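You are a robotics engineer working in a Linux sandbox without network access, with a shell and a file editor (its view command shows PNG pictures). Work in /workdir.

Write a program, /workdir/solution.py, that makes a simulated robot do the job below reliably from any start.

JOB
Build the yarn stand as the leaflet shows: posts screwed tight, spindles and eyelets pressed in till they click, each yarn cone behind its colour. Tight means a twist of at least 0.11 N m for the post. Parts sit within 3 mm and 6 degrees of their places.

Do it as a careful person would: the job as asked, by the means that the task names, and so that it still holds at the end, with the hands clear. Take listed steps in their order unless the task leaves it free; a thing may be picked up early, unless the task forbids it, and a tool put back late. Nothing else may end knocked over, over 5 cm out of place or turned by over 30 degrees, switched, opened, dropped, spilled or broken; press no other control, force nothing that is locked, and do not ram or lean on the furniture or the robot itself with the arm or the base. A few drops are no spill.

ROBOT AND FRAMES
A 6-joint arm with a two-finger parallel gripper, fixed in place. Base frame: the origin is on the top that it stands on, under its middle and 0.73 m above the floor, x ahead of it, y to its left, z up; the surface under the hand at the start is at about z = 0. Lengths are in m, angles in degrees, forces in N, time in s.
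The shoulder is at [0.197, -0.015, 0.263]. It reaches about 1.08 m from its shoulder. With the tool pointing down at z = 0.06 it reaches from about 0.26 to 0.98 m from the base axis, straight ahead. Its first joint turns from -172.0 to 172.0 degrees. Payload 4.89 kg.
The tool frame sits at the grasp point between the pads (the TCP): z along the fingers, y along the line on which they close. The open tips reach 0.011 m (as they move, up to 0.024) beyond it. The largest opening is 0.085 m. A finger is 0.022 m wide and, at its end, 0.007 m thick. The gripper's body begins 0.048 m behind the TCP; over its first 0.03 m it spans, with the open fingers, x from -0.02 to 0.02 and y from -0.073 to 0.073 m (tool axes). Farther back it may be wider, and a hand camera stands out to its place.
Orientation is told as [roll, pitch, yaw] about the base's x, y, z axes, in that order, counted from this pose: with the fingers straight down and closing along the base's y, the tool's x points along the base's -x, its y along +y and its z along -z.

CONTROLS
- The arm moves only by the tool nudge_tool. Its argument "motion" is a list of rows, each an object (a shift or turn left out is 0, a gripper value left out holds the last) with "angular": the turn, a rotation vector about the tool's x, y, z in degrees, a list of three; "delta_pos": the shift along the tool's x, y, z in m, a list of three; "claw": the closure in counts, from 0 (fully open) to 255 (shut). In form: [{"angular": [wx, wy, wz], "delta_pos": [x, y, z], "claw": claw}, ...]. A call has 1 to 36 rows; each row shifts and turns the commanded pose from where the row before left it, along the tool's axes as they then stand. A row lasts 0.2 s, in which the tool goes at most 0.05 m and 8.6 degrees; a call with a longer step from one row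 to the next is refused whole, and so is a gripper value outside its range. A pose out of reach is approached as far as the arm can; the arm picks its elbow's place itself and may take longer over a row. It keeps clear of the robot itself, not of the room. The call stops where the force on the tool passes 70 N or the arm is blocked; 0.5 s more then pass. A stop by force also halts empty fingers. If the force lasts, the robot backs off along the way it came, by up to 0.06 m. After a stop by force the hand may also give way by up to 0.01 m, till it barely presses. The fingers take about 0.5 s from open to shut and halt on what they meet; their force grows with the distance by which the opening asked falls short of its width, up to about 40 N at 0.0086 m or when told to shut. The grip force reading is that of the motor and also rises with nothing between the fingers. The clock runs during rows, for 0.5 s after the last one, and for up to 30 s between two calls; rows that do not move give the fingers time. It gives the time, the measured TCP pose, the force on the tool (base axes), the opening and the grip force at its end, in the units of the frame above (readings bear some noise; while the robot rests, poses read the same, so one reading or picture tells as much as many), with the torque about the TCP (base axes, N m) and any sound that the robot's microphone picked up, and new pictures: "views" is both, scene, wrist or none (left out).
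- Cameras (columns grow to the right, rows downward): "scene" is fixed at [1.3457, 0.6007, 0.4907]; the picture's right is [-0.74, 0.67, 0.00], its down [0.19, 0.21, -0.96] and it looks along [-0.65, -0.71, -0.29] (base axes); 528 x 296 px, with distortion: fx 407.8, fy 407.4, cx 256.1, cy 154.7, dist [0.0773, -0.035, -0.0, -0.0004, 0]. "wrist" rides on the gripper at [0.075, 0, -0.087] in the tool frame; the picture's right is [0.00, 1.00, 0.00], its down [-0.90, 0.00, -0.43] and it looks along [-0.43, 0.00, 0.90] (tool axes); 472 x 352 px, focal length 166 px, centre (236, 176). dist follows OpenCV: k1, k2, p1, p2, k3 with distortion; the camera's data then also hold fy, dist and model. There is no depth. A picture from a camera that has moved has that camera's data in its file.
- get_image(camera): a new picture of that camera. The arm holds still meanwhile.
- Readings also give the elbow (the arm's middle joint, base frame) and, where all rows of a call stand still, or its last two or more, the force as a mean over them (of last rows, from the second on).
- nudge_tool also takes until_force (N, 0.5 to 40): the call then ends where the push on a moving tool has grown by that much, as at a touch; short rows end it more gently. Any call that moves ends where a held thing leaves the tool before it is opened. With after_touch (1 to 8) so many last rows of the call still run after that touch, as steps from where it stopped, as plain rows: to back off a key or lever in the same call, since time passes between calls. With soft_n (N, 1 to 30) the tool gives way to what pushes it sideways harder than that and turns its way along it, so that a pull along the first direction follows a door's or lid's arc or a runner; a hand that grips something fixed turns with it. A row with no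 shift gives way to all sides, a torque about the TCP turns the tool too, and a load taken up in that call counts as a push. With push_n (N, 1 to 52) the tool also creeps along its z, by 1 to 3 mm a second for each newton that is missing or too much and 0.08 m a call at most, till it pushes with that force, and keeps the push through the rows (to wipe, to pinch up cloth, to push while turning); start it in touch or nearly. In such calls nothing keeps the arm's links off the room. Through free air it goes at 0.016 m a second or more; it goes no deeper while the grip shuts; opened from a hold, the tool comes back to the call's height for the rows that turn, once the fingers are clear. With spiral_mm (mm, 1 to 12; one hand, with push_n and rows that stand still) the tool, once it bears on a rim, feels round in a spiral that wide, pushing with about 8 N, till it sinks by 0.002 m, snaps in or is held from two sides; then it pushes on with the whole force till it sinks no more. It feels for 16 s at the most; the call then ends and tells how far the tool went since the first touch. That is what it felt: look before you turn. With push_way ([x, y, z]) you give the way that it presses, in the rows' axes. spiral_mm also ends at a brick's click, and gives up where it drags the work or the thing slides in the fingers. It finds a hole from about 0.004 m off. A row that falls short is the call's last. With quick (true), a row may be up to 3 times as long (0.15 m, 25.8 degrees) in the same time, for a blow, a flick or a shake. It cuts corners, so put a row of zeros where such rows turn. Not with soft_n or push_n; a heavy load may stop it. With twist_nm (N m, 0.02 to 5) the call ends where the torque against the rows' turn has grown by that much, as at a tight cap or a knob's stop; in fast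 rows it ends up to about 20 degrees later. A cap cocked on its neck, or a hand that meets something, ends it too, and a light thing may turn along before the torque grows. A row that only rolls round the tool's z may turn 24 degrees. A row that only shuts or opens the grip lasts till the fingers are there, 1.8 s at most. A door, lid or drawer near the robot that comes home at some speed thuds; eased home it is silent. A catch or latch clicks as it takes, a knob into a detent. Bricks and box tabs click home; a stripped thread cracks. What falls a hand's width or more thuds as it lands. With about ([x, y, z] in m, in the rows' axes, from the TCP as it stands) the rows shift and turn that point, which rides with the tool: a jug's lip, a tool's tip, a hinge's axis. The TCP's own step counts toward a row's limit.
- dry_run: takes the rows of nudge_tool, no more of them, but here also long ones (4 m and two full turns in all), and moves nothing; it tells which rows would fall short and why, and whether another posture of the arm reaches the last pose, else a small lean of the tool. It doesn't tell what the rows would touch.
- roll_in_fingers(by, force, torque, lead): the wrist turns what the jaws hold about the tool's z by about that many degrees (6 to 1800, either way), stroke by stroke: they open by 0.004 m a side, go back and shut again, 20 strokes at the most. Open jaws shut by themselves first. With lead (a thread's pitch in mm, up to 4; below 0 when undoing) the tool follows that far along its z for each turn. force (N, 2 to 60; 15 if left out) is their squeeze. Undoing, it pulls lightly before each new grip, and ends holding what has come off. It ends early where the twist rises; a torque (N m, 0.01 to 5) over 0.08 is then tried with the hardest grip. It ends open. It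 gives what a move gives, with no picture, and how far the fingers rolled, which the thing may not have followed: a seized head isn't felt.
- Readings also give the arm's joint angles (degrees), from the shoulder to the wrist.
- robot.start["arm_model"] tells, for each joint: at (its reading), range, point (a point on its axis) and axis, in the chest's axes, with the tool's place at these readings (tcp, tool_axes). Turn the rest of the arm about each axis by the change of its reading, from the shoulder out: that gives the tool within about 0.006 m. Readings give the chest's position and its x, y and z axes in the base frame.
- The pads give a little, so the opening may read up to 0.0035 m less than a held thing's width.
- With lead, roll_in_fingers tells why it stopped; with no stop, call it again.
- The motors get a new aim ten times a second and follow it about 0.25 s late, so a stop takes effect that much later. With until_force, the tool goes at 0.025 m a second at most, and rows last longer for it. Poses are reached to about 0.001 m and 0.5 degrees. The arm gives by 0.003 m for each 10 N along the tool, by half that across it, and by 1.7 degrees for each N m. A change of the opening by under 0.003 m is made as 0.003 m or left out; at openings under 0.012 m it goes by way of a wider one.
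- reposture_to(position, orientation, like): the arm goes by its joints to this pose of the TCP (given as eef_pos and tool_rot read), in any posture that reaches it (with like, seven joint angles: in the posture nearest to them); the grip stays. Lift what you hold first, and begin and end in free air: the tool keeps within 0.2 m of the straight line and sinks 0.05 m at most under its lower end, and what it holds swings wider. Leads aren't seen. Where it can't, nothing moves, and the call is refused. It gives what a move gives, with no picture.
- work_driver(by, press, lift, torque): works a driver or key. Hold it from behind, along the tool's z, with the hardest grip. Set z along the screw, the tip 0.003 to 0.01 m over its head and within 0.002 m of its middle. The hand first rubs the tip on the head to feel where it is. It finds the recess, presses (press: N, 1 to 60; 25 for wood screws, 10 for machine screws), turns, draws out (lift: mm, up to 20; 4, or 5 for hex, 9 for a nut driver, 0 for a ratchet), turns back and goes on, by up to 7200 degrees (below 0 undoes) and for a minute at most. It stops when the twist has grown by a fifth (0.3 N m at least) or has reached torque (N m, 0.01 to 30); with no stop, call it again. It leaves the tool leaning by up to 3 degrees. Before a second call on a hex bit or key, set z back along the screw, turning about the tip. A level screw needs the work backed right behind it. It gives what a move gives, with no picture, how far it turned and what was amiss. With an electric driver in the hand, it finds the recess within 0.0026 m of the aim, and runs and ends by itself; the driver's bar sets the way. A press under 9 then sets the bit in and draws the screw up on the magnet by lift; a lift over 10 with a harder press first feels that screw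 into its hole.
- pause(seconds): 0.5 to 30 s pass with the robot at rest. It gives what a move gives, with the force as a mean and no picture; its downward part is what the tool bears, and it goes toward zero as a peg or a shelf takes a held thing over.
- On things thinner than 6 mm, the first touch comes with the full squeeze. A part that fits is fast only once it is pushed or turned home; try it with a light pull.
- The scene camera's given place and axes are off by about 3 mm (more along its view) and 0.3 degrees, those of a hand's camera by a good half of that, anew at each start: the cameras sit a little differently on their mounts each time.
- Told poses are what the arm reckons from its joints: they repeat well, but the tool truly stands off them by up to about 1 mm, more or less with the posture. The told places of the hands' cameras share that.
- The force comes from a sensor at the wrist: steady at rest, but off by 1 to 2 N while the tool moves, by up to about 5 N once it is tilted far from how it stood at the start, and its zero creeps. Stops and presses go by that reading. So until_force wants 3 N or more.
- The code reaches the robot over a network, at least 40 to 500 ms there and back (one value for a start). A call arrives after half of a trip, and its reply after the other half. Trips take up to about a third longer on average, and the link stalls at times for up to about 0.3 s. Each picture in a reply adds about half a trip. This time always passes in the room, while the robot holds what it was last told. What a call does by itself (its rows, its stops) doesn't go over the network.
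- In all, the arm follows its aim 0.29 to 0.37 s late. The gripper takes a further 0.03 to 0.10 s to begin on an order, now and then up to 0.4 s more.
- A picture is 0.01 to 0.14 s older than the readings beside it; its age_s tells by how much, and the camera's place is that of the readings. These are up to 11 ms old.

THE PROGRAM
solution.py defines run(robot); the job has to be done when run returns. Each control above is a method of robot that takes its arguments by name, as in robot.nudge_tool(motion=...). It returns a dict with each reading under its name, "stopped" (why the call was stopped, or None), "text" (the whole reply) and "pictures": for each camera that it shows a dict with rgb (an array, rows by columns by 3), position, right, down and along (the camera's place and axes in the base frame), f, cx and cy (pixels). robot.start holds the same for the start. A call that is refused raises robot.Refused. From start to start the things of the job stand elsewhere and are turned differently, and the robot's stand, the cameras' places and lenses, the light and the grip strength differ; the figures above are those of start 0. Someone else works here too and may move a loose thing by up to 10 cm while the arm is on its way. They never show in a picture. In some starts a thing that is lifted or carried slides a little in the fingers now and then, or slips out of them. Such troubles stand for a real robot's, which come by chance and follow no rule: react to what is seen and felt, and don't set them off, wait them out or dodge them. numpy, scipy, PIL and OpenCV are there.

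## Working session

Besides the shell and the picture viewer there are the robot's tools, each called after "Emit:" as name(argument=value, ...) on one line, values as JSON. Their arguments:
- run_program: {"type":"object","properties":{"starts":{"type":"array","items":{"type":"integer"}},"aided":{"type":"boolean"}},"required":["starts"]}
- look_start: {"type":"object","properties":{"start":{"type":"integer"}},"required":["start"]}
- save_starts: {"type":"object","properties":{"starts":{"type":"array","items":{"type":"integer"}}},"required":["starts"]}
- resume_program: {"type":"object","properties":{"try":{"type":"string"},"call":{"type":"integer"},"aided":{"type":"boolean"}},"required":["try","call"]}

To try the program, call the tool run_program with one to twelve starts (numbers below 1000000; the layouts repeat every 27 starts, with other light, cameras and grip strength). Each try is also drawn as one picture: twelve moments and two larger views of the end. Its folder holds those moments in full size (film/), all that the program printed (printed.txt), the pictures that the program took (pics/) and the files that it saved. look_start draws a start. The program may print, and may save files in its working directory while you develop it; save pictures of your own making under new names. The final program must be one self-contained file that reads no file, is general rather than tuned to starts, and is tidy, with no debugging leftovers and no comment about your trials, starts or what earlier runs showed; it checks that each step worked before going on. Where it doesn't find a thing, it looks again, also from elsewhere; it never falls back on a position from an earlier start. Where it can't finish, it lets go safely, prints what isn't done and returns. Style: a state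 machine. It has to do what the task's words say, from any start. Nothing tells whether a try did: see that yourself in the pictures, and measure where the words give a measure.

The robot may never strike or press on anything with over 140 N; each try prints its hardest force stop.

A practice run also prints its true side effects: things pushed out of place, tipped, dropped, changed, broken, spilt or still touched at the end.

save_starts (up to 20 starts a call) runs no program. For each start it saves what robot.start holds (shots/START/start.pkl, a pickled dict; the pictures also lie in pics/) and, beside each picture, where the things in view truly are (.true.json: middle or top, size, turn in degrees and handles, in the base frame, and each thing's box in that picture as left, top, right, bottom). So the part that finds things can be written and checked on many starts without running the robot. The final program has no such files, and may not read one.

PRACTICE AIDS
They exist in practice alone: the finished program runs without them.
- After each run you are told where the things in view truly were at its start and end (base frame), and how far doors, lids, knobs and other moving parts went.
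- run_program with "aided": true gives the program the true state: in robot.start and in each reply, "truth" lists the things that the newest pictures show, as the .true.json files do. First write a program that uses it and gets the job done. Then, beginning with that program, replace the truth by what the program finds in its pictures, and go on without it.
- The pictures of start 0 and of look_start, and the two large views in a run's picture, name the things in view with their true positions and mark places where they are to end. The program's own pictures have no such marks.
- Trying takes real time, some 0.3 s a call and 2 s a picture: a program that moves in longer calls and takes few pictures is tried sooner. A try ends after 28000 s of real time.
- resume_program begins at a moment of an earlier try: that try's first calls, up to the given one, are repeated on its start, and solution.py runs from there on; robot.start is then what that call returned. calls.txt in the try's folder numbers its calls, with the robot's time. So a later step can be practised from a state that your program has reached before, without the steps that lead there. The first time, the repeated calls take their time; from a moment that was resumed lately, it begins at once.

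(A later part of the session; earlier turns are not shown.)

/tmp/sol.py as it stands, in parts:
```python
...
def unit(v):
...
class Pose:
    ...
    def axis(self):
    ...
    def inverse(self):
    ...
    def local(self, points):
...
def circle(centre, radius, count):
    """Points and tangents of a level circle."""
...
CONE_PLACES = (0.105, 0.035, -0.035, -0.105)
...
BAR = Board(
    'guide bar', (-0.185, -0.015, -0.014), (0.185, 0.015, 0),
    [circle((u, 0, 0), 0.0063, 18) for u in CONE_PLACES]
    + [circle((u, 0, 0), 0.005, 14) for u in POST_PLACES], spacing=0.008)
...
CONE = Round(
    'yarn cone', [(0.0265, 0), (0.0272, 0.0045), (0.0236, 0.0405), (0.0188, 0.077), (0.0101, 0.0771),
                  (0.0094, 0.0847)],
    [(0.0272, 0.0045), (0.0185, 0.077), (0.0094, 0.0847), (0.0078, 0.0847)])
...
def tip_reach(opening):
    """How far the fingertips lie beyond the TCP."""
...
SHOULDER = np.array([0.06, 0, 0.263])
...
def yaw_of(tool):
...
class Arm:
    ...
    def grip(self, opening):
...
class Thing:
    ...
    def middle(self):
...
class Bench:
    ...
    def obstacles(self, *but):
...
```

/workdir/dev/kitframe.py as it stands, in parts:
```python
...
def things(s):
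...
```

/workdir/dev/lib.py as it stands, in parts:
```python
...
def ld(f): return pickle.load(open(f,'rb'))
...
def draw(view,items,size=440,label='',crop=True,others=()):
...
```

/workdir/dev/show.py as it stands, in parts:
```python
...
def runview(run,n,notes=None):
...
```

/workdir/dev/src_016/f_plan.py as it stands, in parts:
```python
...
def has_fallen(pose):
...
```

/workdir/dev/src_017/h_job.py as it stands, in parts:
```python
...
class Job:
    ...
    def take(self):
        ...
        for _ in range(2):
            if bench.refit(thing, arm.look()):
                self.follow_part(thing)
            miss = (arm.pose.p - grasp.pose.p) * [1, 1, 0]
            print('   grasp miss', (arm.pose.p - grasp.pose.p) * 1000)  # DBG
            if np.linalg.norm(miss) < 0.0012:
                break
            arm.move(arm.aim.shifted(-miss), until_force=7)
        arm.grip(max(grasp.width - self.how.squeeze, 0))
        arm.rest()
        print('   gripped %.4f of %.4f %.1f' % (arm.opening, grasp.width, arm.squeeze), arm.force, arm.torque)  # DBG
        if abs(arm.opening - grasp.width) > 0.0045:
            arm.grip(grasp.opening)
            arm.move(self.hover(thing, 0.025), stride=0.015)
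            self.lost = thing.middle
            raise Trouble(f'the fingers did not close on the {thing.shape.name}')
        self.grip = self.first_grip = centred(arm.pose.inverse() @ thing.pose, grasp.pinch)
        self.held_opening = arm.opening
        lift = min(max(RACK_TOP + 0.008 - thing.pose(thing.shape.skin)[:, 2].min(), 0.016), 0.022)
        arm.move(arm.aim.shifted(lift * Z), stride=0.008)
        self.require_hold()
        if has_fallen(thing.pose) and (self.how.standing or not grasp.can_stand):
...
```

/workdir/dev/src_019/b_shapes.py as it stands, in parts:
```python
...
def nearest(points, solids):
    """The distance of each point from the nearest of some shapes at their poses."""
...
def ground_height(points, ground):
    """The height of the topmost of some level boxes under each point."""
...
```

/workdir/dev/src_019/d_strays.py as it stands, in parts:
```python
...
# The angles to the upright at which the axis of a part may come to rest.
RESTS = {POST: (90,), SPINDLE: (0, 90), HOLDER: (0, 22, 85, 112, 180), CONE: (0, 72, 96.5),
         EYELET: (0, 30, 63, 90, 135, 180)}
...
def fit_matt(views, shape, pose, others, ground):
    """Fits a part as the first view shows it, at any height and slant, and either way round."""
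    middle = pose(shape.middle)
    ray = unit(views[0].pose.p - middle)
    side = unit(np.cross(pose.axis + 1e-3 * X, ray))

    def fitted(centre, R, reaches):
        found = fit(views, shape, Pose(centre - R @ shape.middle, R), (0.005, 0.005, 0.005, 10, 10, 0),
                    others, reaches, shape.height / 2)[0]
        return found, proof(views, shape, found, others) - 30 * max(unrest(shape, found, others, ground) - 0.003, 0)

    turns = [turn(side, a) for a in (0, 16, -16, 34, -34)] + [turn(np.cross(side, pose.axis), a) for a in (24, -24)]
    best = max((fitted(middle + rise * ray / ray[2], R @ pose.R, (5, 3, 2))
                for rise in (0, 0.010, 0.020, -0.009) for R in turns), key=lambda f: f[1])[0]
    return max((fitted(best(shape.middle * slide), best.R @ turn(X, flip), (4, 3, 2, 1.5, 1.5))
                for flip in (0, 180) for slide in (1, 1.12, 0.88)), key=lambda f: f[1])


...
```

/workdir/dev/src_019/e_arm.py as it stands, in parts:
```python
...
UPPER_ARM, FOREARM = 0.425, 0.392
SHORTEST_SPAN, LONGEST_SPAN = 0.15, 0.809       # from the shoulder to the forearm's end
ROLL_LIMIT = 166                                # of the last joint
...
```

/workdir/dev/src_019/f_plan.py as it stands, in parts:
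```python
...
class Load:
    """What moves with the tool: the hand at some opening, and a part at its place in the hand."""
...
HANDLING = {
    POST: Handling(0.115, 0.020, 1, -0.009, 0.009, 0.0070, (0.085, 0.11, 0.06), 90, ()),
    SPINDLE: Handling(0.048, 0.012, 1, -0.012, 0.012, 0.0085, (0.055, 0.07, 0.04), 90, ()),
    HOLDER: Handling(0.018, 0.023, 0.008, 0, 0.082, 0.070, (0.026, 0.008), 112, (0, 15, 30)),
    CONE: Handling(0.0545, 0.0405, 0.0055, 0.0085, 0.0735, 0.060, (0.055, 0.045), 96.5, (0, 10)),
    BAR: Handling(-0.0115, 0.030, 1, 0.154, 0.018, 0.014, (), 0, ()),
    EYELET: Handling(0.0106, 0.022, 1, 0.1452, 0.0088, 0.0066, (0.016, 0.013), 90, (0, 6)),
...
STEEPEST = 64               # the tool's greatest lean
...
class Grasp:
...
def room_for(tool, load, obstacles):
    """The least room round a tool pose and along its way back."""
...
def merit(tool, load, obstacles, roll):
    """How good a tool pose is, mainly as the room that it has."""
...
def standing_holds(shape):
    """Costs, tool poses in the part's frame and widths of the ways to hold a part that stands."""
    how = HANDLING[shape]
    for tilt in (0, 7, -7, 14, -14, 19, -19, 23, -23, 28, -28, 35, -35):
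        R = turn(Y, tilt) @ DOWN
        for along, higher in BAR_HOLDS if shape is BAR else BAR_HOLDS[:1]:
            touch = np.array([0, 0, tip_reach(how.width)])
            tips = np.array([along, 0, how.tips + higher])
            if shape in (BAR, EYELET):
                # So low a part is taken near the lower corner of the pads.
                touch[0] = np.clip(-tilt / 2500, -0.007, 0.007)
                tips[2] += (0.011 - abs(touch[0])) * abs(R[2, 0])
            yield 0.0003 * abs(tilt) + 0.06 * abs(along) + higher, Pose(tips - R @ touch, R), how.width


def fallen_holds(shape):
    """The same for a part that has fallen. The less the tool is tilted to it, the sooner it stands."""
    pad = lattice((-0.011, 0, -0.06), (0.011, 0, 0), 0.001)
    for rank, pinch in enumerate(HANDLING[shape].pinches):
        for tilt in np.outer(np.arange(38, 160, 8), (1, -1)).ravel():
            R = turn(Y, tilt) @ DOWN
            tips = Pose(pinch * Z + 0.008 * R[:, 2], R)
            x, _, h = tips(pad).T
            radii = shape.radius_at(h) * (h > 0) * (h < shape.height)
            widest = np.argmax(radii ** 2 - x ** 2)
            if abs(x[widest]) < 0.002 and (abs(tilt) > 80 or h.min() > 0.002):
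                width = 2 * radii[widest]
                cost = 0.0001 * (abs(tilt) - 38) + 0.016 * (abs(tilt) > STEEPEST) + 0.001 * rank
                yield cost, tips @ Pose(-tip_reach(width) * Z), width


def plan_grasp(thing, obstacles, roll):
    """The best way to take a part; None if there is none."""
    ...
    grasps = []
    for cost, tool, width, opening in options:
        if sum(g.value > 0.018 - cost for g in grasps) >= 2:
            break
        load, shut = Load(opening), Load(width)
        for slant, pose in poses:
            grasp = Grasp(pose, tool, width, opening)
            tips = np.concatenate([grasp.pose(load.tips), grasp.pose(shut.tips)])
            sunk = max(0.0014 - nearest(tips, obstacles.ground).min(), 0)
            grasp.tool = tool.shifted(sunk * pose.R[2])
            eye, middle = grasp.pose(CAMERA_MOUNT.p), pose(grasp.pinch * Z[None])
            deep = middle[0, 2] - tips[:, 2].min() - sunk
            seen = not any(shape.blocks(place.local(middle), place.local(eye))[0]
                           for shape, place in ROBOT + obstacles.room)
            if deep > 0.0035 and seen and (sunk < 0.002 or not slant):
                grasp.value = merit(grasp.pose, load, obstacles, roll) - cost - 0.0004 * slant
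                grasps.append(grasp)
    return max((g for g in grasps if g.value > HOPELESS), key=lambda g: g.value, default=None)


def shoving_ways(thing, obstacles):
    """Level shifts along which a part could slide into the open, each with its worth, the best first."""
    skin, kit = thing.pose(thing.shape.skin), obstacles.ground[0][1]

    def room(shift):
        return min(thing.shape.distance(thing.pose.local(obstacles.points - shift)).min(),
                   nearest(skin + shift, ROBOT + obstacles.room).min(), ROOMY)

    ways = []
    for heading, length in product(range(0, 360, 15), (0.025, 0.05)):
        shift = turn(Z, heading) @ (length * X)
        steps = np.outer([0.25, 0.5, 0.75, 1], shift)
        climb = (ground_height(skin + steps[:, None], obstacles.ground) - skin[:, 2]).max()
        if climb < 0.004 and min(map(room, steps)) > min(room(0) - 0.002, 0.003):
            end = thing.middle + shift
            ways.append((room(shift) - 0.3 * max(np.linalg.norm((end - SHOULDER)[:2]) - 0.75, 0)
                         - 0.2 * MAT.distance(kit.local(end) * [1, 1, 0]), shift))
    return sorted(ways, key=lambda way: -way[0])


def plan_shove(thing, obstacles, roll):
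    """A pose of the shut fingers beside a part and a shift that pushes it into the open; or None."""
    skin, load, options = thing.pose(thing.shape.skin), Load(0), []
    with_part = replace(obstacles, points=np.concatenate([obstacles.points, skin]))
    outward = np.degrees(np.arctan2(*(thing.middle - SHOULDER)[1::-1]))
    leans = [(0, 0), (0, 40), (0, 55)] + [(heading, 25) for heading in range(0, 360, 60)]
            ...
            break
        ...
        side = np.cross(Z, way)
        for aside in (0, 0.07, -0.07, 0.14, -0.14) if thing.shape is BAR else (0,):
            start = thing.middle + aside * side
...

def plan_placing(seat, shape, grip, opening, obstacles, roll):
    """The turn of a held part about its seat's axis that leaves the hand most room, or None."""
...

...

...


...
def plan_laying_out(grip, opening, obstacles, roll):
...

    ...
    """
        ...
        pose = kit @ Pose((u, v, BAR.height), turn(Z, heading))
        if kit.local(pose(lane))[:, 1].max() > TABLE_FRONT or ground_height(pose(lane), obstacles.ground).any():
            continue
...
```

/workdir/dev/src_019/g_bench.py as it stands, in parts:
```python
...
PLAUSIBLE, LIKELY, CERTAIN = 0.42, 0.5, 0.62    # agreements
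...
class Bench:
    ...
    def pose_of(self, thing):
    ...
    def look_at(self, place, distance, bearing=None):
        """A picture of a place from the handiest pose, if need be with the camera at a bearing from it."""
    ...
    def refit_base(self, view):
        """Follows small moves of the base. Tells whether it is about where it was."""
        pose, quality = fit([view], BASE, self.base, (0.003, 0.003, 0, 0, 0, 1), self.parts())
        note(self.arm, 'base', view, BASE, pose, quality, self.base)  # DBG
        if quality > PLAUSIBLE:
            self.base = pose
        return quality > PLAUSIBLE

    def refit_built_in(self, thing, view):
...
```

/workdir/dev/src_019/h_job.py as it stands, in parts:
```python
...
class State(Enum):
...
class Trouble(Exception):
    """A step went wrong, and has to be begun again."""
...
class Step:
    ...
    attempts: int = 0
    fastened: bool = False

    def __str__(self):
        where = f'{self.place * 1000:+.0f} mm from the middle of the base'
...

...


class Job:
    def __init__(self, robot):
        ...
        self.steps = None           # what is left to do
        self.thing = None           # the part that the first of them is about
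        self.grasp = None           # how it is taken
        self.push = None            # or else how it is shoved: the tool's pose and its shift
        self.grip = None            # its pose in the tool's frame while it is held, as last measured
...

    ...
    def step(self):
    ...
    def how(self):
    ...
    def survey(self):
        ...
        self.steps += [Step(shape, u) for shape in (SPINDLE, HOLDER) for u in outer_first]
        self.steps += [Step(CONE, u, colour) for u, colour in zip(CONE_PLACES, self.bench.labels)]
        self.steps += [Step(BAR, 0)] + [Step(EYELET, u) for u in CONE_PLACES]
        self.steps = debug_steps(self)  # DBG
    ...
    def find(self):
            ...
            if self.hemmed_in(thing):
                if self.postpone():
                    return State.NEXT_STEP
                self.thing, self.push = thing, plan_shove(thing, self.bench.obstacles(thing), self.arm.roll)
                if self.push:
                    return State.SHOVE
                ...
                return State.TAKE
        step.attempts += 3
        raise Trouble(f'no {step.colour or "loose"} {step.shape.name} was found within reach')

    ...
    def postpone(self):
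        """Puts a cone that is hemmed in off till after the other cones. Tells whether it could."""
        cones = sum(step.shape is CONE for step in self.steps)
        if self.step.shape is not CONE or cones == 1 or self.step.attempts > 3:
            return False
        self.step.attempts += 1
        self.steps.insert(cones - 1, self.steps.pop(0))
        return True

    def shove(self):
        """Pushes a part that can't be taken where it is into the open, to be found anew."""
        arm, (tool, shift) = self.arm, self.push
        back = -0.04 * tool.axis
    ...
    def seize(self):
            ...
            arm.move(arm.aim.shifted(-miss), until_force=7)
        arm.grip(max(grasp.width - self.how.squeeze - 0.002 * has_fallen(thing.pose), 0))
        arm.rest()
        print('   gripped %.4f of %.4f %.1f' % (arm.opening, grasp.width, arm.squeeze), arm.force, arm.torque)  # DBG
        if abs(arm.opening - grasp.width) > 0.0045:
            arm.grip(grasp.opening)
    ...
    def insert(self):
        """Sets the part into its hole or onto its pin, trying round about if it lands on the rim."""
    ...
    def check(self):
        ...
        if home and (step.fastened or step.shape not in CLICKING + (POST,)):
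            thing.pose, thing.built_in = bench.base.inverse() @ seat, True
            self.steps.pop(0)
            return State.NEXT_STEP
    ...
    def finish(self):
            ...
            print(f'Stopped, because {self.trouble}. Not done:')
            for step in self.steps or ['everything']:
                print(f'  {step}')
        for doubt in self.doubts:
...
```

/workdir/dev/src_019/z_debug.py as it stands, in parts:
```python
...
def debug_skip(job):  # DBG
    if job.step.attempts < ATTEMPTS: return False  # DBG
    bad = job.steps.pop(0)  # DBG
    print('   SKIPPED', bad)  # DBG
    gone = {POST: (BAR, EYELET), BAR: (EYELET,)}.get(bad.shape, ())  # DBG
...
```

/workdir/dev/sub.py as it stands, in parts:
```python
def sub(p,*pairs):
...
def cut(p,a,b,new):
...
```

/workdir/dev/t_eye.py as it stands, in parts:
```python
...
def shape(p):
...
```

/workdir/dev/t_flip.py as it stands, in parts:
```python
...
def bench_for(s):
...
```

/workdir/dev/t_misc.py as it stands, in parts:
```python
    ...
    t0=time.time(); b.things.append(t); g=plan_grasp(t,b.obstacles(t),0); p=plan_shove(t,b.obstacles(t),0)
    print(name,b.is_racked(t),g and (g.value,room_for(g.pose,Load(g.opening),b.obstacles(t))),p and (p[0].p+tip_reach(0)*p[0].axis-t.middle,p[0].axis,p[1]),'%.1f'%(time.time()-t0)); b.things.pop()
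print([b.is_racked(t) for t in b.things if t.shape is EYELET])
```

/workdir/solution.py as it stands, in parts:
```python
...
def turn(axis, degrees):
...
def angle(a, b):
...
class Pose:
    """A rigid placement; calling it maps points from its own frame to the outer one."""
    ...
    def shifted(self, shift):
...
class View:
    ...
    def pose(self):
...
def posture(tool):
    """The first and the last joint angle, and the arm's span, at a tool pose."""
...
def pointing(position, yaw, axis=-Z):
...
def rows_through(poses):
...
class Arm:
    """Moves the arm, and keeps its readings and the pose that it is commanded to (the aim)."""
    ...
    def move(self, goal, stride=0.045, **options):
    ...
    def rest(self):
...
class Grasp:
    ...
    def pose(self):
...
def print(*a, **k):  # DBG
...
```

```bash
cd /workdir && sed -n '570,590p;712,745p' runs/019_start16/log.txt | grep -vE "route| examine |RETRY" | cut -c1-150; awk '/FIND eyelet at -105/{c++} c>=1' runs/019_start16/log.txt | grep -E "^   !|FIND" | cut -c1-220 | head -20
```

```text
   leads 0.59(0.833 -0.195) 0.17(0.899 -0.213)
   examined 0.76 0.76 0.76 lean 95 [ 832.83 -193.41   32.7 ]
   grasp value -0.0018 tilt 33 op 0.069 roll -17 span 0.561
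   grasp value -0.0018 tilt 33 op 0.069 roll -17 span 0.561
   #129 refit yarn cone q 0.62 [-0.28 -0.07  0.06 -0.12  0.64  0.  ] err [-2.21 -1.42 -0.5 ]
1182.2 TAKE 
   #130 refit yarn cone q 0.59 [-0.11 -0.13  0.03 -0.21 -0.14  0.  ] err [-2.23 -1.4  -0.71]
   grasp miss [0.17 0.18 0.23]
   gripped 0.0440 of 0.0489 11.8 [ 0.26 -0.29  2.9 ] [-0.06  0.07  0.03]
   TROUBLE the fingers did not close on the yarn cone
1193.2 FIND red yarn cone at +35 mm from the middle of the base
   grasp miss [ 0.37 -0.33  1.88]
   gripped 0.0432 of 0.0489 8.2 [-1.65  0.76  7.17] [-0.16  0.13 -0.01]
   TROUBLE the fingers did not close on the yarn cone
1522.3 FIND red yarn cone at +35 mm from the middle of the base
   found yarn cone 0.74(0.964 -0.244) 0.66(0.879 -0.344) 0.28(0.758 -0.277) 0.27(0.539 -0.243) 0.27(0.613 -0.245) 0.24(0.762 -0.349)
   leads 0.10(0.884 -0.213) 0.03(0.818 -0.195)
   examined 0.71 0.30 0.72 lean 95 [ 834.19 -195.98   30.27]
   grasp value -0.0307 tilt 33 op 0.056 roll -16 span 0.563
1567.6 SHOVE 
   shove [ 0.77 -0.19  0.04] [ 0.12 -0.41 -0.91] [0.03 0.   0.  ]
   shoved [31.3  -0.04  0.72] [-1.   0.1 -0.1]
   TROUBLE the yarn cone is hemmed in
1590.0 FIND red yarn cone at +35 mm from the middle of the base
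2814.6 FIND eyelet at -105 mm from the middle of the base
3228.2 FIND eyelet at -105 mm from the middle of the base
3670.1 FIND eyelet at -105 mm from the middle of the base
4074.0 FIND eyelet at -105 mm from the middle of the base
```

```bash
cd /workdir && cp solution.py /tmp/sol_dev.py && cat >> solution.py <<'E'


def run(robot):
    arm = Arm(robot)
    target = np.array([0.8665, -0.598, 0.035])
    out = np.degrees(np.arctan2(target[1], target[0] - 0.06))
    arm.move(pointing((0.75, -0.45, 0.3), 0))
    for tilt in (26, 24, 23, 22, 21, 20, 19, 18, 17):
        tool = pointing(target + 0.01 * Z, 0, turn(Z, out + 8) @ turn(Y, -tilt) @ -Z)
        if tilt == 26:
            arm.move(tool.shifted(0.15 * Z) @ Pose(-0.05 * Z))
        r = robot.dry_run(motion=rows_through([arm.aim, tool]))
        arm.move(tool, stride=0.02)
        arm.rest()
        builtins.print(tilt, np.round(posture(tool), 4), r['text'][:110], (arm.pose.p - tool.p) * 1000, round(angle(arm.pose.axis, -Z), 1), arm.stopped, robot.pause(seconds=0.5)['joint angles'])
E
```

```text
(no output)
```

Emit:
run_program(starts=[4], aided=true)

```text
start 4: the program ran to its end; ended at 35 s after 38 calls; force stops 0; side effects: none; picture: runs/020_start4/film.png
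truly, at the start (base frame, m): cone holder middle [0.492, -0.135, 0.024], turned -81.0 degrees; yarn cone middle [0.723, -0.712, 0.051], turned 135.0 degrees; cone holder middle [0.145, -0.45, 0.019], turned -161.0 degrees; yarn cone middle [0.734, -0.581, 0.051], turned 135.0 degrees; cone holder middle [0.346, -0.395, 0.027], turned -63.0 degrees; yarn cone middle [0.663, -0.652, 0.051], turned 135.0 degrees; cone holder middle [0.303, -0.162, 0.027], turned -11.0 degrees; yarn cone middle [0.794, -0.641, 0.051], turned 135.0 degrees; guide bar middle [0.633, -0.342, 0.015], turned 133.0 degrees; post middle [0.568, -0.62, 0.095], turned 135.0 degrees; post middle [0.518, -0.571, 0.095], turned 135.0 degrees; cone spindle middle [0.441, -0.189, 0.057], turned 135.0 degrees; cone spindle middle [0.391, -0.238, 0.057], turned 135.0 degrees; cone spindle middle [0.398, -0.146, 0.057], turned 135.0 degrees; cone spindle middle [0.349, -0.196, 0.057], turned 135.0 degrees; eyelet middle [0.866, -0.598, 0.02], turned 135.0 degrees
truly, at the end (base frame, m): cone holder middle [0.492, -0.135, 0.024], turned -81.0 degrees; yarn cone middle [0.723, -0.712, 0.051], turned 135.0 degrees; cone holder middle [0.145, -0.45, 0.019], turned -161.0 degrees; yarn cone middle [0.734, -0.581, 0.051], turned 135.0 degrees; cone holder middle [0.346, -0.395, 0.027], turned -63.0 degrees; yarn cone middle [0.663, -0.652, 0.051], turned 135.0 degrees; cone holder middle [0.303, -0.162, 0.027], turned -11.0 degrees; yarn cone middle [0.794, -0.641, 0.051], turned 135.0 degrees; guide bar middle [0.633, -0.342, 0.015], turned 133.0 degrees; post middle [0.568, -0.62, 0.095], turned 135.0 degrees; post middle [0.518, -0.571, 0.095], turned 135.0 degrees; cone spindle middle [0.441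, -0.189, 0.057], turned 135.0 degrees; cone spindle middle [0.391, -0.238, 0.057], turned 135.0 degrees; cone spindle middle [0.398, -0.146, 0.057], turned 135.0 degrees; cone spindle middle [0.349, -0.196, 0.057], turned 135.0 degrees; eyelet middle [0.866, -0.598, 0.02], turned 135.0 degrees
26 [-46.07 -44.39   0.8 ] every row is in reach [-0.3 -0.3 -0. ] 25.9 None [-46.1, 81.8, 0.0, 23.5, 130.1, 82.6, -44.4]
24 [-45.92 -44.5    0.81] every row is in reach [ 0.  -0.5  0.1] 24.1 None [-46.0, 83.4, 0.0, 19.1, 125.6, 83.0, -44.4]
23 [-45.85 -44.55   0.81] every row is in reach [-0.8 -0.9  0.3] 23.0 None [-45.9, 84.4, 0.0, 16.6, 122.9, 83.4, -44.5]
22 [-45.77 -44.59   0.81] every row is in reach [-0.7 -0.2  0.2] 21.9 None [-45.8, 85.5, 0.0, 13.6, 120.3, 83.8, -44.5]
21 [-45.7  -44.62   0.81] every row is in reach [-0.5 -1.2  0.4] 21.3 None [-45.8, 87.4, 0.0, 9.4, 117.2, 83.8, -44.6]
20 [-45.63 -44.65   0.82] every row is in reach [-1.  -0.2 -0.1] 20.2 None [-45.7, 90.3, 0.0, 2.8, 112.5, 84.2, -44.6]
19 [-45.55 -44.68   0.82] every row is in reach [-1.  -0.2 -0.1] 20.2 None [-45.7, 90.3, 0.0, 2.8, 112.5, 84.2, -44.6]
18 [-45.48 -44.7    0.82] every row is in reach [-3.2  1.6 -0.1] 19.3 None [-45.6, 90.2, 0.0, 2.7, 111.5, 84.6, -44.6]
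17 [-45.41 -44.71   0.83] every row is in reach [-3.2  1.6 -0.2] 19.3 None [-45.6, 90.2, 0.0, 2.7, 111.5, 84.6, -44.6]
```

```bash
cd /workdir/dev && cat sub.py && python - <<'E'
from sub import *
sub('e_arm.py',("0.15, 0.809  ","0.15, 0.8145 "))
sub('f_plan.py',
("for tilt in (0, 7, -7, 14, -14, 19, -19, 23, -23, 28, -28, 35, -35):","for tilt in [0] + [size * sign for size in (7, 14, 17, 20, 22, 24, 28, 35) for sign in (1, -1)]:"),
("ground_height(pose(lane), obstacles.ground).any():","ground_height(pose(lane), obstacles.ground).max() > 0.002:"),
("""        for tilt in np.outer(np.arange(38, 160, 8), (1, -1)).ravel():""",
 """        for tilt in np.outer(np.arange(38, min(HANDLING[shape].lying + STEEPEST - 2, 160), 8), (1, -1)).ravel():"""),
("""            sunk = max(0.0014 - nearest(tips, obstacles.ground).min(), 0)
""","""            gaps = np.minimum(nearest(tips, obstacles.ground), tips[:, 2] - ground_height(tips, obstacles.ground))
            sunk = max(0.0014 - gaps.min(), 0)
"""),
("""            deep = middle[0, 2] - tips[:, 2].min() - sunk
""","""            deep = middle[0, 2] - tips[:, 2].min() - sunk * (1 + abs(pose.axis[2]))
"""))
E
cd .. && python dev/build.py && cd dev && python t_far.py 2>&1 | tail -4; grep -n "class Round" -A75 src/b_shapes.py | head -110
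```

```text
def sub(p,*pairs):
    p='/workdir/dev/src/'+p; s=open(p).read()
    for a,b in pairs:
        assert a in s,(p,a); s=s.replace(a,b)
    open(p,'w').write(s)
def cut(p,a,b,new):
    p='/workdir/dev/src/'+p; s=open(p).read()
    i=s.index(a); j=s.index(b,i) if b else len(s)
    open(p,'w').write(s[:i]+new+s[j:])
[ 0.5383 -0.4376  0.03  ]
value -0.0067 tilt 22 [-46.642 -24.945   0.812] axis [ 0.352  -0.1281 -0.9272] ball 15 [ 0.6492 -0.5592  0.2377] pt [ 0.1667 -0.0032  0.1578] gap 0.0051 room 0.0051
value -0.0067 tilt 22 [-46.642 -24.945   0.812] axis [ 0.352  -0.1281 -0.9272] ball 15 [ 0.6492 -0.5592  0.2377] pt [ 0.1667 -0.0032  0.1578] gap 0.0051 room 0.0051
value -0.0162 tilt 24 [-47.844 144.635   0.81 ] axis [ 0.4006 -0.0706 -0.9135] ball 14 [ 0.6596 -0.5495  0.2352] pt [0.1667 0.0032 0.1578] gap 0.0025 room 0.0025
3:class Round:
4-    """A solid of revolution about z, with its foot at the origin."""
5-
6-    def __init__(self, name, outline, rims):
7-        self.name = name
8-        self.radii, self.heights = np.array(outline, float).T
9-        self.radius, self.height = self.radii.max(), self.heights[-1]
10-        self.middle = self.height / 2 * Z
11-        self.rims = joined([circle((0, 0, h), r, int(np.clip(r * 2600, 12, 40))) for r, h in rims])
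12-        levels = np.unique(np.r_[self.heights, np.arange(0, self.height, 0.012)])
13-        self.skin = np.concatenate([circle((0, 0, h), self.radius_at(h), 8)[0] for h in levels])
14-
15-    def radius_at(self, h):
16-        return np.interp(h, self.heights, self.radii)
17-
18-    def distance(self, points):
19-        h = points[..., 2]
20-        side = np.hypot(points[..., 0], points[..., 1]) - self.radius_at(h)
21-        end = np.maximum(-h, h - self.height)
22-        outside = np.hypot(np.maximum(side, 0), np.maximum(end, 0))
23-        return outside + np.minimum(np.maximum(side, end), 0)
24-
25-    def blocks(self, points, eye):
26-        way = unit(eye - points)
27-        nearest = np.sum((Z * self.height / 2 - points) * way, axis=1)
28-        reach = self.height / 2 + self.radius
29-        along = np.maximum(nearest[:, None] + np.linspace(-reach, reach, 48), 0.002)
30-        samples = points[:, None] + along[..., None] * way[:, None]
31-        return self.distance(samples).min(axis=1) < -0.0004
32-
33-    def edges(self, eye):
34-        """Points and tangents of the rims and of the outline that show from the eye."""
35-        pieces = [self.rims]
36-        away, bearing = np.hypot(eye[0], eye[1]), np.arctan2(eye[1], eye[0])
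37-        for r0, r1, h0, h1 in zip(self.radii, self.radii[1:], self.heights, self.heights[1:]):
38-            cosine = (r0 + (r1 - r0) / max(h1 - h0, 1e-6) * (eye[2] - h0)) / max(away, 1e-6)
39-            if h1 - h0 < 0.005 or abs(cosine) > 0.95:
40-                continue
41-            for side in (bearing + np.arccos(cosine), bearing - np.arccos(cosine)):
42-                out = np.array([np.cos(side), np.sin(side), 0])
43-                spacing = max(0.003, self.height / 28)
44-                pieces.append(line(r0 * out + h0 * Z, r1 * out + h1 * Z, spacing))
45-        points, tangents = joined(pieces)
46-        shows = ~self.blocks(points, eye)
47-        return points[shows], tangents[shows]
48-
49-
50-class Box:
51-    """A block between two corners."""
52-
53-    def __init__(self, low, high):
54-        self.low, self.high = np.array(low), np.array(high)
55-
56-    def distance(self, points):
57-        return box_distance(points, self.low, self.high)
58-
59-    def blocks(self, points, eye):
60-        return box_blocks(points, eye, self.low + 0.0005, self.high - 0.0005)
61-
62-
63-class Board(Box):
64-    """A flat box with marks on its top face, which lies at z = 0."""
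65-
66-    def __init__(self, name, low, high, marks=(), spacing=0.012):
67-        super().__init__(low, high)
68-        self.name, self.middle = name, (self.low + self.high) / 2
69-        _, self.radius, self.height = (self.high - self.low) * [1, 0.5, 1]
70-        self.lines = joined(rectangle(low, high, 0, spacing) + list(marks)
71-                            + rectangle(low, high, low[2], 1.5 * spacing))
72-        self.skin = np.concatenate([joined(rectangle(low, high, z, 0.007))[0] for z in (low[2], 0)])
73-
74-    def edges(self, eye):
75-        shows = ~self.blocks(self.lines[0], eye)
76-        return self.lines[0][shows], self.lines[1][shows]
77-
78-
```

```bash
cd /workdir/dev && python - <<'E'
from sub import *
sub('e_arm.py',("0.15, 0.8145 ","0.15, 0.815  "))
sub('f_plan.py',
("(7, 14, 17, 20, 22, 24, 28, 35)","(7, 14, 18, 21, 22, 24, 28, 35)"),
("""    ways = []
    for heading, length in product(range(0, 360, 15), (0.025, 0.05)):
        shift = turn(Z, heading) @ (length * X)
""","""    ways, along = [], unit(thing.pose.R[:, 0] * [1, 1, 0]) if thing.shape is BAR else X
    for heading, length in product(range(0, 360, 90 if thing.shape is BAR else 15), (0.025, 0.05)):
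        shift = turn(Z, heading) @ (length * along)
"""),
("ways.append((room(shift) - 0.3 *","ways.append((room(shift) + 0.1 * length - 0.3 *"),
("(0, 0.07, -0.07, 0.14, -0.14) if","(0, 0.07, -0.07, 0.14, -0.14, 0.178, -0.178) if"),
)
E
cd .. && python dev/build.py && cd dev && python t_far.py 2>&1 | tail -3; cat > t_barside.py <<'E'
from t_flip import *
lib.VERBOSE=False
for s in (1,23,4,17):
  b=bench_for(s); kit=b.floor[0][1]
  for u,v,yaw in ((0,.083,0),(.03,.083,0),(-.03,.083,0),(.05,.083,0),(0,.092,0),(0,.098,0),(0,.108,7),(0,-.059,0),(0,-.07,0)):
    t=Thing(BAR,kit@Pose((u,v,.022),turn(Z,yaw))); b.things.append(t); t0=time.time()
    ob=b.obstacles(t); g=plan_grasp(t,ob,0); room=g and room_for(g.pose,Load(g.opening),ob)
    p=None if g and room>.001 else plan_shove(t,ob,0)
    print(s,(u,v,yaw),g and 'grasp %.4f room %.4f op %.3f'%(g.value,room,g.opening),p and (kit.local(p[0].p+tip_reach(0)*p[0].axis).round(3),(p[1]@kit.R).round(3)),'%.1f'%(time.time()-t0)); b.things.pop()
E
python t_barside.py
```

```text
value -0.0056 tilt 21 [-45.605 -14.615   0.813] axis [ 0.3104 -0.1792 -0.9336] ball 15 [ 0.6599 -0.5491  0.2385] pt [0.1667 0.0032 0.1578] gap 0.0059 room 0.0059
value -0.0056 tilt 21 [-45.605 -14.615   0.813] axis [ 0.3104 -0.1792 -0.9336] ball 15 [ 0.6599 -0.5491  0.2385] pt [0.1667 0.0032 0.1578] gap 0.0059 room 0.0059
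value -0.0162 tilt 24 [-47.844 144.635   0.81 ] axis [ 0.4006 -0.0706 -0.9135] ball 14 [ 0.6596 -0.5495  0.2352] pt [0.1667 0.0032 0.1578] gap 0.0025 room 0.0025
1 (0, 0.083, 0) None (array([-0.201,  0.083,  0.016]), array([0.056, 0.   , 0.   ])) 1.1
1 (0.03, 0.083, 0) None (array([-0.171,  0.083,  0.016]), array([0.056, 0.   , 0.   ])) 1.1
1 (-0.03, 0.083, 0) None (array([-0.208,  0.052,  0.016]), array([0.   , 0.056, 0.   ])) 1.1
1 (0.05, 0.083, 0) None (array([-0.151,  0.083,  0.016]), array([0.056, 0.   , 0.   ])) 1.1
1 (0, 0.092, 0) None (array([0.201, 0.092, 0.011]), array([-0.031,  0.   ,  0.   ])) 1.1
1 (0, 0.098, 0) grasp -0.0054 room 0.0042 op 0.037 None 4.2
1 (0, 0.108, 7) grasp 0.0063 room 0.0148 op 0.037 None 2.2
1 (0, -0.059, 0) None (array([-0.201, -0.059,  0.016]), array([0.056, 0.   , 0.   ])) 1.1
1 (0, -0.07, 0) None (array([-0.201, -0.07 ,  0.016]), array([0.056, 0.   , 0.   ])) 1.8
23 (0, 0.083, 0) None (array([-0.201,  0.083,  0.011]), array([0.056, 0.   , 0.   ])) 1.0
23 (0.03, 0.083, 0) None (array([-0.171,  0.083,  0.016]), array([0.056, 0.   , 0.   ])) 1.0
23 (-0.03, 0.083, 0) None (array([-0.208,  0.052,  0.011]), array([0.   , 0.056, 0.   ])) 1.0
23 (0.05, 0.083, 0) None (array([-0.151,  0.083,  0.016]), array([0.056, 0.   , 0.   ])) 1.1
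23 (0, 0.092, 0) None (array([0.201, 0.092, 0.011]), array([-0.031,  0.   ,  0.   ])) 1.2
23 (0, 0.098, 0) grasp -0.0056 room 0.0042 op 0.037 None 4.3
23 (0, 0.108, 7) grasp 0.0061 room 0.0148 op 0.037 None 2.3
23 (0, -0.059, 0) None (array([ 0.201, -0.059,  0.016]), array([-0.056,  0.   ,  0.   ])) 1.2
23 (0, -0.07, 0) None (array([-0.201, -0.07 ,  0.016]), array([0.056, 0.   , 0.   ])) 1.8
4 (0, 0.083, 0) None (array([-0.201,  0.083,  0.016]), array([0.056, 0.   , 0.   ])) 1.1
4 (0.03, 0.083, 0) None (array([-0.171,  0.083,  0.016]), array([0.056, 0.   , 0.   ])) 1.1
4 (-0.03, 0.083, 0) None (array([-0.208,  0.052,  0.016]), array([0.   , 0.056, 0.   ])) 1.0
4 (0.05, 0.083, 0) None (array([0.251, 0.083, 0.011]), array([-0.056,  0.   ,  0.   ])) 1.0
4 (0, 0.092, 0) None (array([0.201, 0.092, 0.011]), array([-0.031,  0.   ,  0.   ])) 1.0
4 (0, 0.098, 0) grasp -0.0049 room 0.0042 op 0.037 None 2.4
4 (0, 0.108, 7) grasp 0.0067 room 0.0148 op 0.037 None 1.0
4 (0, -0.059, 0) None (array([-0.201, -0.059,  0.016]), array([0.056, 0.   , 0.   ])) 1.2
4 (0, -0.07, 0) None (array([ 0.201, -0.07 ,  0.011]), array([-0.056,  0.   ,  0.   ])) 1.6
17 (0, 0.083, 0) None (array([-0.201,  0.083,  0.011]), array([0.056, 0.   , 0.   ])) 1.0
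17 (0.03, 0.083, 0) None (array([0.231, 0.083, 0.016]), array([-0.056,  0.   ,  0.   ])) 1.1
17 (-0.03, 0.083, 0) None (array([-0.208,  0.052,  0.011]), array([0.   , 0.056, 0.   ])) 1.0
17 (0.05, 0.083, 0) None (array([0.251, 0.083, 0.016]), array([-0.056,  0.   ,  0.   ])) 1.1
17 (0, 0.092, 0) None (array([0.201, 0.092, 0.011]), array([-0.031,  0.   ,  0.   ])) 1.1
17 (0, 0.098, 0) grasp -0.0055 room 0.0042 op 0.037 None 4.1
17 (0, 0.108, 7) grasp 0.0062 room 0.0148 op 0.037 None 2.1
17 (0, -0.059, 0) None (array([ 0.201, -0.059,  0.016]), array([-0.056,  0.   ,  0.   ])) 1.3
17 (0, -0.07, 0) None (array([-0.201, -0.07 ,  0.016]), array([0.056, 0.   , 0.   ])) 2.0
```

```bash
cd /workdir/dev && python - <<'E'
from sub import *
cut('f_plan.py','def plan_shove(','def plan_placing(','''def shoves_by(shift, thing, obstacles, roll):
    """Merits, poses of the shut fingers beside a part, and their strokes, that push it by that shift."""
    skin, load = thing.pose(thing.shape.skin), Load(0)
    with_part = replace(obstacles, points=np.concatenate([obstacles.points, skin]))
    outward = np.degrees(np.arctan2(*(thing.middle - SHOULDER)[1::-1]))
    leans = [(0, 0), (0, 40), (0, 55)] + [(heading, 25) for heading in range(0, 360, 60)]
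    axes = [turn(Z, outward + heading) @ turn(Y, -lean) @ -Z for heading, lean in leans]
    lowest = skin[:, 2].max() - 0.009 if thing.shape is BAR and has_fallen(thing.pose) else 0
    way, heading = unit(shift), np.degrees(np.arctan2(shift[1], shift[0]))
    side = np.cross(Z, way)
    for aside in (0, 0.07, -0.07, 0.14, -0.14, 0.178, -0.178) if thing.shape is BAR else (0,):
        start = thing.middle + aside * side
        lane = skin[np.abs((skin - start) @ side) < 0.016]
        if not len(lane):
            continue
        start += way * (((lane - start) @ way).min() - 0.016)
        trodden = start + np.outer([0, 0.6, 1.2], shift)[:, None] + circle(0, 0.014, 8)[0]
        start[2] = max(ground_height(trodden, obstacles.ground).max() + 0.003, lane[:, 2].min(), lowest)
        overhang = lane[:, 2].max() - start[2]
        for axis, yaw in product(axes, range(0, 360, 90)) if overhang > 0.004 else ():
            # Fingers that lean back over the part start farther off.
            run_up = 0.6 * overhang * max(axis @ way / axis[2], 0)
            stroke = shift + (0.006 + 0.6 * run_up) * way
            tips = start - run_up * way + 0.011 * np.hypot(*axis[:2]) * Z
            tool = pointing(tips - tip_reach(0) * axis, heading + yaw, axis)
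            value = merit(tool, load, with_part, roll)
            if value > -0.01:
                value = min(value, *(merit(tool.shifted(t * stroke), load, obstacles, roll) for t in (0.5, 1)))
            if value > -0.01:
                yield value - 0.05 * abs(aside) - 0.02 * (1 + axis[2]), tool, stroke


def plan_shove(thing, obstacles, roll, look_ahead=True):
    """The worth, tool pose and stroke of the best shove of a part into the open; or None.

    The bar may need two: one along the side of the base, and one that swings its end out.
    """
    options = []
    for worth, shift in shoving_ways(thing, obstacles):
        shove = max(shoves_by(shift, thing, obstacles, roll), key=lambda shove: shove[0], default=None)
        if shove:
            then = look_ahead and thing.shape is BAR and plan_shove(
                replace(thing, pose=thing.pose.shifted(shift)), obstacles, roll, False)
            options.append((max(worth + shove[0], then[0] - 0.008 if then else -1), *shove[1:]))
        if len(options) > 3:
            break
    return max(options, key=lambda option: option[0], default=None)


''')
sub('f_plan.py',("range(0, 360, 90 if thing.shape is BAR else 15), (0.025, 0.05))","range(0, 360, 90 if thing.shape is BAR else 15), (0.025, 0.04))"),
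("room(shift) + 0.1 * length - 0.3 *","room(shift) - 0.3 *"))
sub('h_job.py',("arm, (tool, shift) = self.arm, self.push","arm, (_, tool, shift) = self.arm, self.push"),
("# or else how it is shoved: the tool's pose and its shift","# or else how it is shoved"))
E
cd .. && python dev/build.py && cd dev && sed -i 's/p\[0\]\.p+tip_reach(0)\*p\[0\]\.axis/p[1].p+tip_reach(0)*p[1].axis/; s/(p\[1\]@kit/(p[2]@kit/; s/(1,23,4,17)/(1,23)/' t_barside.py && python t_barside.py
```

```text
1 (0, 0.083, 0) None (array([0.201, 0.083, 0.016]), array([-0.046,  0.   ,  0.   ])) 4.1
1 (0.03, 0.083, 0) None (array([-0.171,  0.083,  0.016]), array([0.031, 0.   , 0.   ])) 5.3
1 (-0.03, 0.083, 0) None (array([-0.208,  0.052,  0.016]), array([0.   , 0.046, 0.   ])) 7.1
1 (0.05, 0.083, 0) None (array([0.251, 0.083, 0.011]), array([-0.031,  0.   ,  0.   ])) 5.4
1 (0, 0.092, 0) None (array([0.201, 0.092, 0.011]), array([-0.046,  0.   ,  0.   ])) 1.8
1 (0, 0.098, 0) grasp -0.0054 room 0.0042 op 0.037 None 4.5
1 (0, 0.108, 7) grasp 0.0063 room 0.0148 op 0.037 None 2.3
1 (0, -0.059, 0) None (array([-0.201, -0.059,  0.016]), array([0.031, 0.   , 0.   ])) 4.1
1 (0, -0.07, 0) None (array([ 0.201, -0.07 ,  0.011]), array([-0.031,  0.   ,  0.   ])) 5.2
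23 (0, 0.083, 0) None (array([0.201, 0.083, 0.016]), array([-0.046,  0.   ,  0.   ])) 3.7
23 (0.03, 0.083, 0) None (array([0.231, 0.083, 0.016]), array([-0.031,  0.   ,  0.   ])) 5.1
23 (-0.03, 0.083, 0) None (array([-0.208,  0.052,  0.016]), array([0.   , 0.046, 0.   ])) 6.4
23 (0.05, 0.083, 0) None (array([0.251, 0.083, 0.011]), array([-0.031,  0.   ,  0.   ])) 5.6
23 (0, 0.092, 0) None (array([0.201, 0.092, 0.011]), array([-0.046,  0.   ,  0.   ])) 1.7
23 (0, 0.098, 0) grasp -0.0056 room 0.0042 op 0.037 None 4.4
23 (0, 0.108, 7) grasp 0.0061 room 0.0148 op 0.037 None 2.3
23 (0, -0.059, 0) None (array([-0.201, -0.059,  0.016]), array([0.031, 0.   , 0.   ])) 4.3
23 (0, -0.07, 0) None (array([-0.201, -0.07 ,  0.016]), array([0.031, 0.   , 0.   ])) 5.4
```

```bash
cd /workdir/dev && python - <<'E'
from sub import *
sub('f_plan.py',("else 15), (0.025, 0.04))","else 15), (0.025, 0.04, 0.07))"),("if len(options) > 3:","if len(options) > 5:"))
E
cd .. && python dev/build.py && cd dev && sed -i 's/(1,23)/(1,)/' t_barside.py && python t_barside.py && sed -i 's/p\[0\]\.p+tip_reach(0)\*p\[0\]\.axis-t.middle,p\[0\]\.axis,p\[1\]/p[1].p+tip_reach(0)*p[1].axis-t.middle,p[1].axis,p[2]/' t_misc.py && python t_misc.py
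```

```text
1 (0, 0.083, 0) None (array([0.201, 0.083, 0.016]), array([-0.046,  0.   ,  0.   ])) 7.2
1 (0.03, 0.083, 0) None (array([0.231, 0.083, 0.016]), array([-0.076,  0.   ,  0.   ])) 9.2
1 (-0.03, 0.083, 0) None (array([-0.208,  0.052,  0.016]), array([0.   , 0.076, 0.   ])) 14.0
1 (0.05, 0.083, 0) None (array([0.251, 0.083, 0.011]), array([-0.031,  0.   ,  0.   ])) 9.2
1 (0, 0.092, 0) None (array([0.201, 0.092, 0.011]), array([-0.046,  0.   ,  0.   ])) 2.0
1 (0, 0.098, 0) grasp -0.0054 room 0.0042 op 0.037 None 4.4
1 (0, 0.108, 7) grasp 0.0063 room 0.0148 op 0.037 None 2.2
1 (0, -0.059, 0) None (array([-0.201, -0.059,  0.016]), array([0.031, 0.   , 0.   ])) 7.6
1 (0, -0.07, 0) None (array([ 0.201, -0.07 ,  0.011]), array([-0.031,  0.   ,  0.   ])) 9.0
cone False None None 1.7
cone False None None 1.8
eye False (np.float64(-0.004661109071533042), np.float64(0.00462198354395136)) None 5.3
bar False None (array([ 0.   , -0.023,  0.006]), array([ 0.,  0., -1.]), array([0.   , 0.031, 0.   ])) 45.3
[np.True_, np.True_, np.True_, np.True_]
```

```bash
cd /workdir/dev && cat > t_w13.py <<'E'
from show import *
run='/workdir/runs/019_start13'; notes=ld(run+'/notes.pkl'); ims=[]
for n in (139,140,141,142,143,144,147,150):
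    v,_=runview(run,n,notes)
    ims.append(draw(v,[(CONE,Pose((.6455,-.332,.0385)))],size=400,label=str(n),crop=True)); print(n,v.tool.p.round(3),round(yaw_of(v.tool)))
cv2.imwrite('v.png',tile(ims,4))
E
python t_w13.py
```

```text
139 [ 0.545 -0.311  0.338] -90
140 [ 0.275 -0.452  0.3  ] -90
141 [ 0.294 -0.231  0.279] -70
142 [ 0.813 -0.442  0.104] -143
143 [ 0.828 -0.432  0.104] 37
144 [ 0.814 -0.43   0.104] 127
147 [ 0.63  -0.076  0.054] -40
150 [ 0.614 -0.064  0.098] 140
```

View /workdir/dev/v.png

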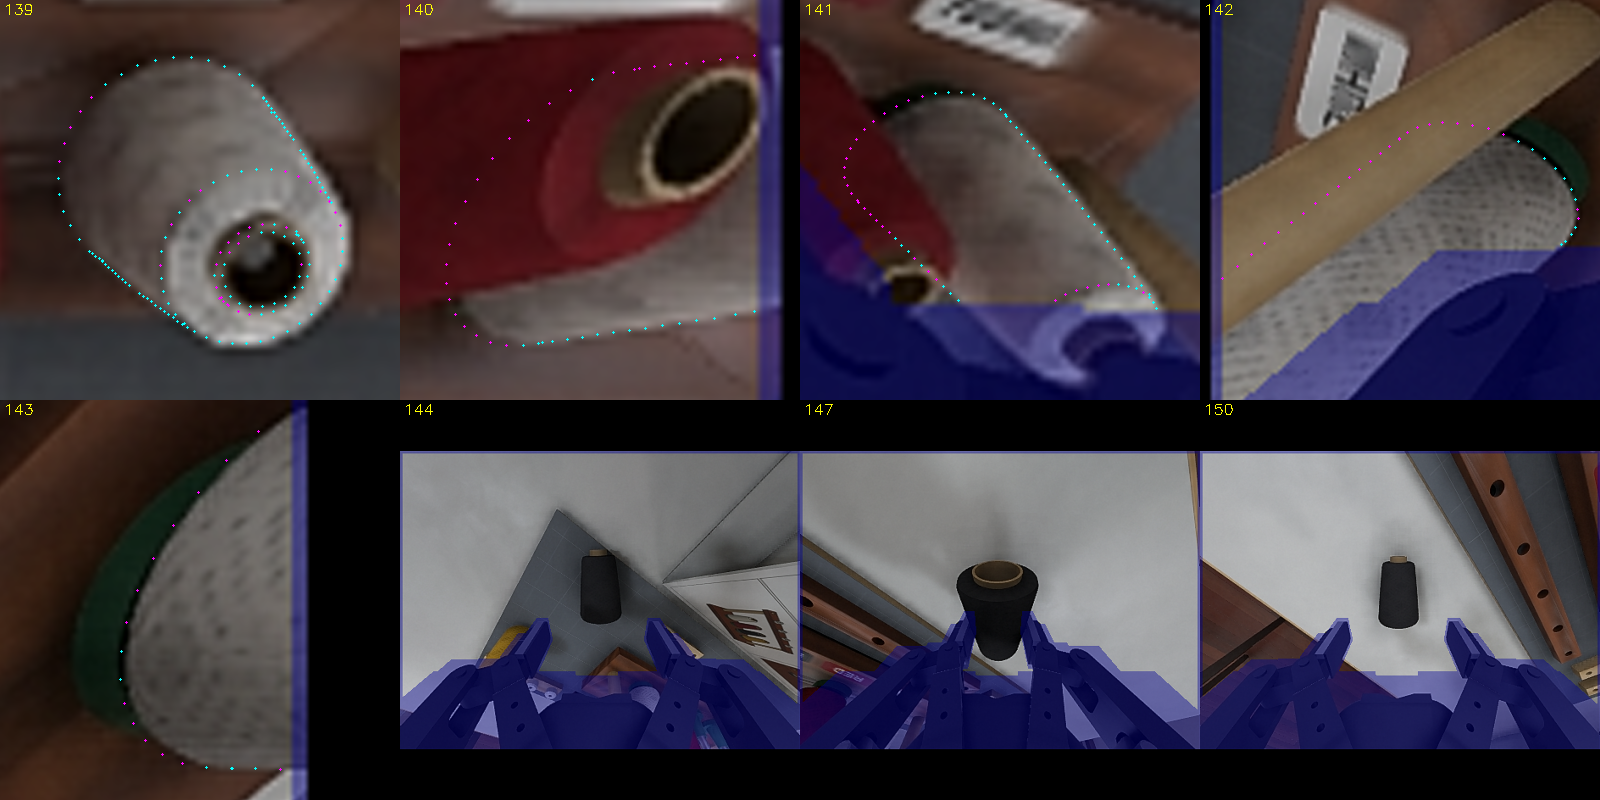

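```bash
cd /workdir/dev && python - <<'E'
from sub import *
sub('d_strays.py',("CONE: (0, 72, 96.5)","CONE: (0, 30, 72, 96.5)"),
("for rise in (0, 0.010, 0.020, -0.009) for R in turns)","for rise in (0, 0.010, 0.020, -0.009) + (0.04,) * (shape is CONE) for R in turns)"))
sub('g_bench.py',("""        if quality > PLAUSIBLE:
            self.base = pose
        return quality > PLAUSIBLE
""","""        if quality > CERTAIN:
            self.base = pose
        return quality > PLAUSIBLE
"""),
('"""Follows small moves of the base. Tells','"""Follows small moves of the base, if the view shows it clearly. Tells'))
sub('f_plan.py',("0.154, 0.018, 0.014, (), 0, ())","0.154, 0.018, 0.006, (), 0, ())"))
sub('h_job.py',
("""    fastened: bool = False
""","""    fastened: bool = False
    thing: Thing = None         # the part, once it has been seen at its place
"""),
("""        self.steps += [Step(CONE, u, colour) for u, colour in zip(CONE_PLACES, self.bench.labels)]
""","""        # The cones come up twice: they are looked over before the bar shuts them in.
        self.steps += 2 * [Step(CONE, u, colour) for u, colour in zip(CONE_PLACES, self.bench.labels)]
"""),
("""        self.thing = None
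        return State.FIND if self.steps else State.FINISH
""","""        if not self.steps:
            return State.FINISH
        self.thing, self.step.thing = self.step.thing, None
        if self.thing is None:
            return State.FIND
        self.thing.pose, self.thing.built_in = self.bench.pose_of(self.thing), False
        self.bench.look_at(self.thing.middle, 0.17)
        return State.CHECK
"""),
("""        step.attempts += 3
        raise Trouble(f'no""","""        if self.postpone():
            return State.NEXT_STEP
        step.attempts += 3
        raise Trouble(f'no"""),
("""        \"\"\"Puts a cone that is hemmed in off till after the other cones. Tells whether it could.\"\"\"
        cones = sum(step.shape is CONE for step in self.steps)
        if self.step.shape is not CONE or cones == 1 or self.step.attempts > 3:
            return False
        self.step.attempts += 1
        self.steps.insert(cones - 1, self.steps.pop(0))
        return True
""","""        \"\"\"Puts a cone off till after the other loose ones, which may be in its way. Tells whether it could.\"\"\"
        others = {step for step in self.steps if step.shape is CONE and step.thing is None} - {self.step}
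        if self.step.shape is not CONE or not others or self.step.attempts > 3:
            return False
        self.step.attempts += 1
        self.steps.insert(max(map(self.steps.index, others)), self.steps.pop(0))
        return True
"""),
("""            thing.pose, thing.built_in = bench.base.inverse() @ seat, True
""","""            thing.pose, thing.built_in, step.thing = bench.base.inverse() @ seat, True, thing
"""),
("""            for step in self.steps or ['everything']:
""","""            for step in dict.fromkeys(s for s in self.steps if s.thing is None) if self.steps else ['everything']:
"""),
("""        arm.grip(max(grasp.width - self.how.squeeze - 0.002 * has_fallen(thing.pose), 0))
        arm.rest()
""","""        arm.grip(max(grasp.width - self.how.squeeze, 0))
        arm.rest()
        if has_fallen(thing.pose) and arm.opening > self.how.squeeze:
            arm.grip(arm.opening - self.how.squeeze - 0.001)
            arm.rest()
"""),
("if abs(arm.opening - grasp.width) > 0.0045:","if abs(arm.opening - grasp.width) > max(0.0045, 0.17 * grasp.width):"),
)
sub('z_debug.py',("""    bad = job.steps.pop(0)  # DBG
""","""    bad = job.steps[0]; job.steps = [s for s in job.steps if s is not bad]  # DBG
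"""))
E
grep -n "gripped" ../runs/01[5-9]_start*/log.txt | awk '{print $3, $5}' | awk '$2>0.036{d=($1-$2)*1000; printf "%.0f\n", d}' | sort -n | uniq -c | tr '\n' ';'
```

```text
      3 -6;      2 -5;      2 -4;      6 -3;     18 -2;      8 -1;      8 -0;     55 0;     42 1;     44 2;     48 12;     30 20;      3 21;     52 22;      9 23;     21 24;     11 30;      4 40;      8 41;     33 42;      1 43;
```

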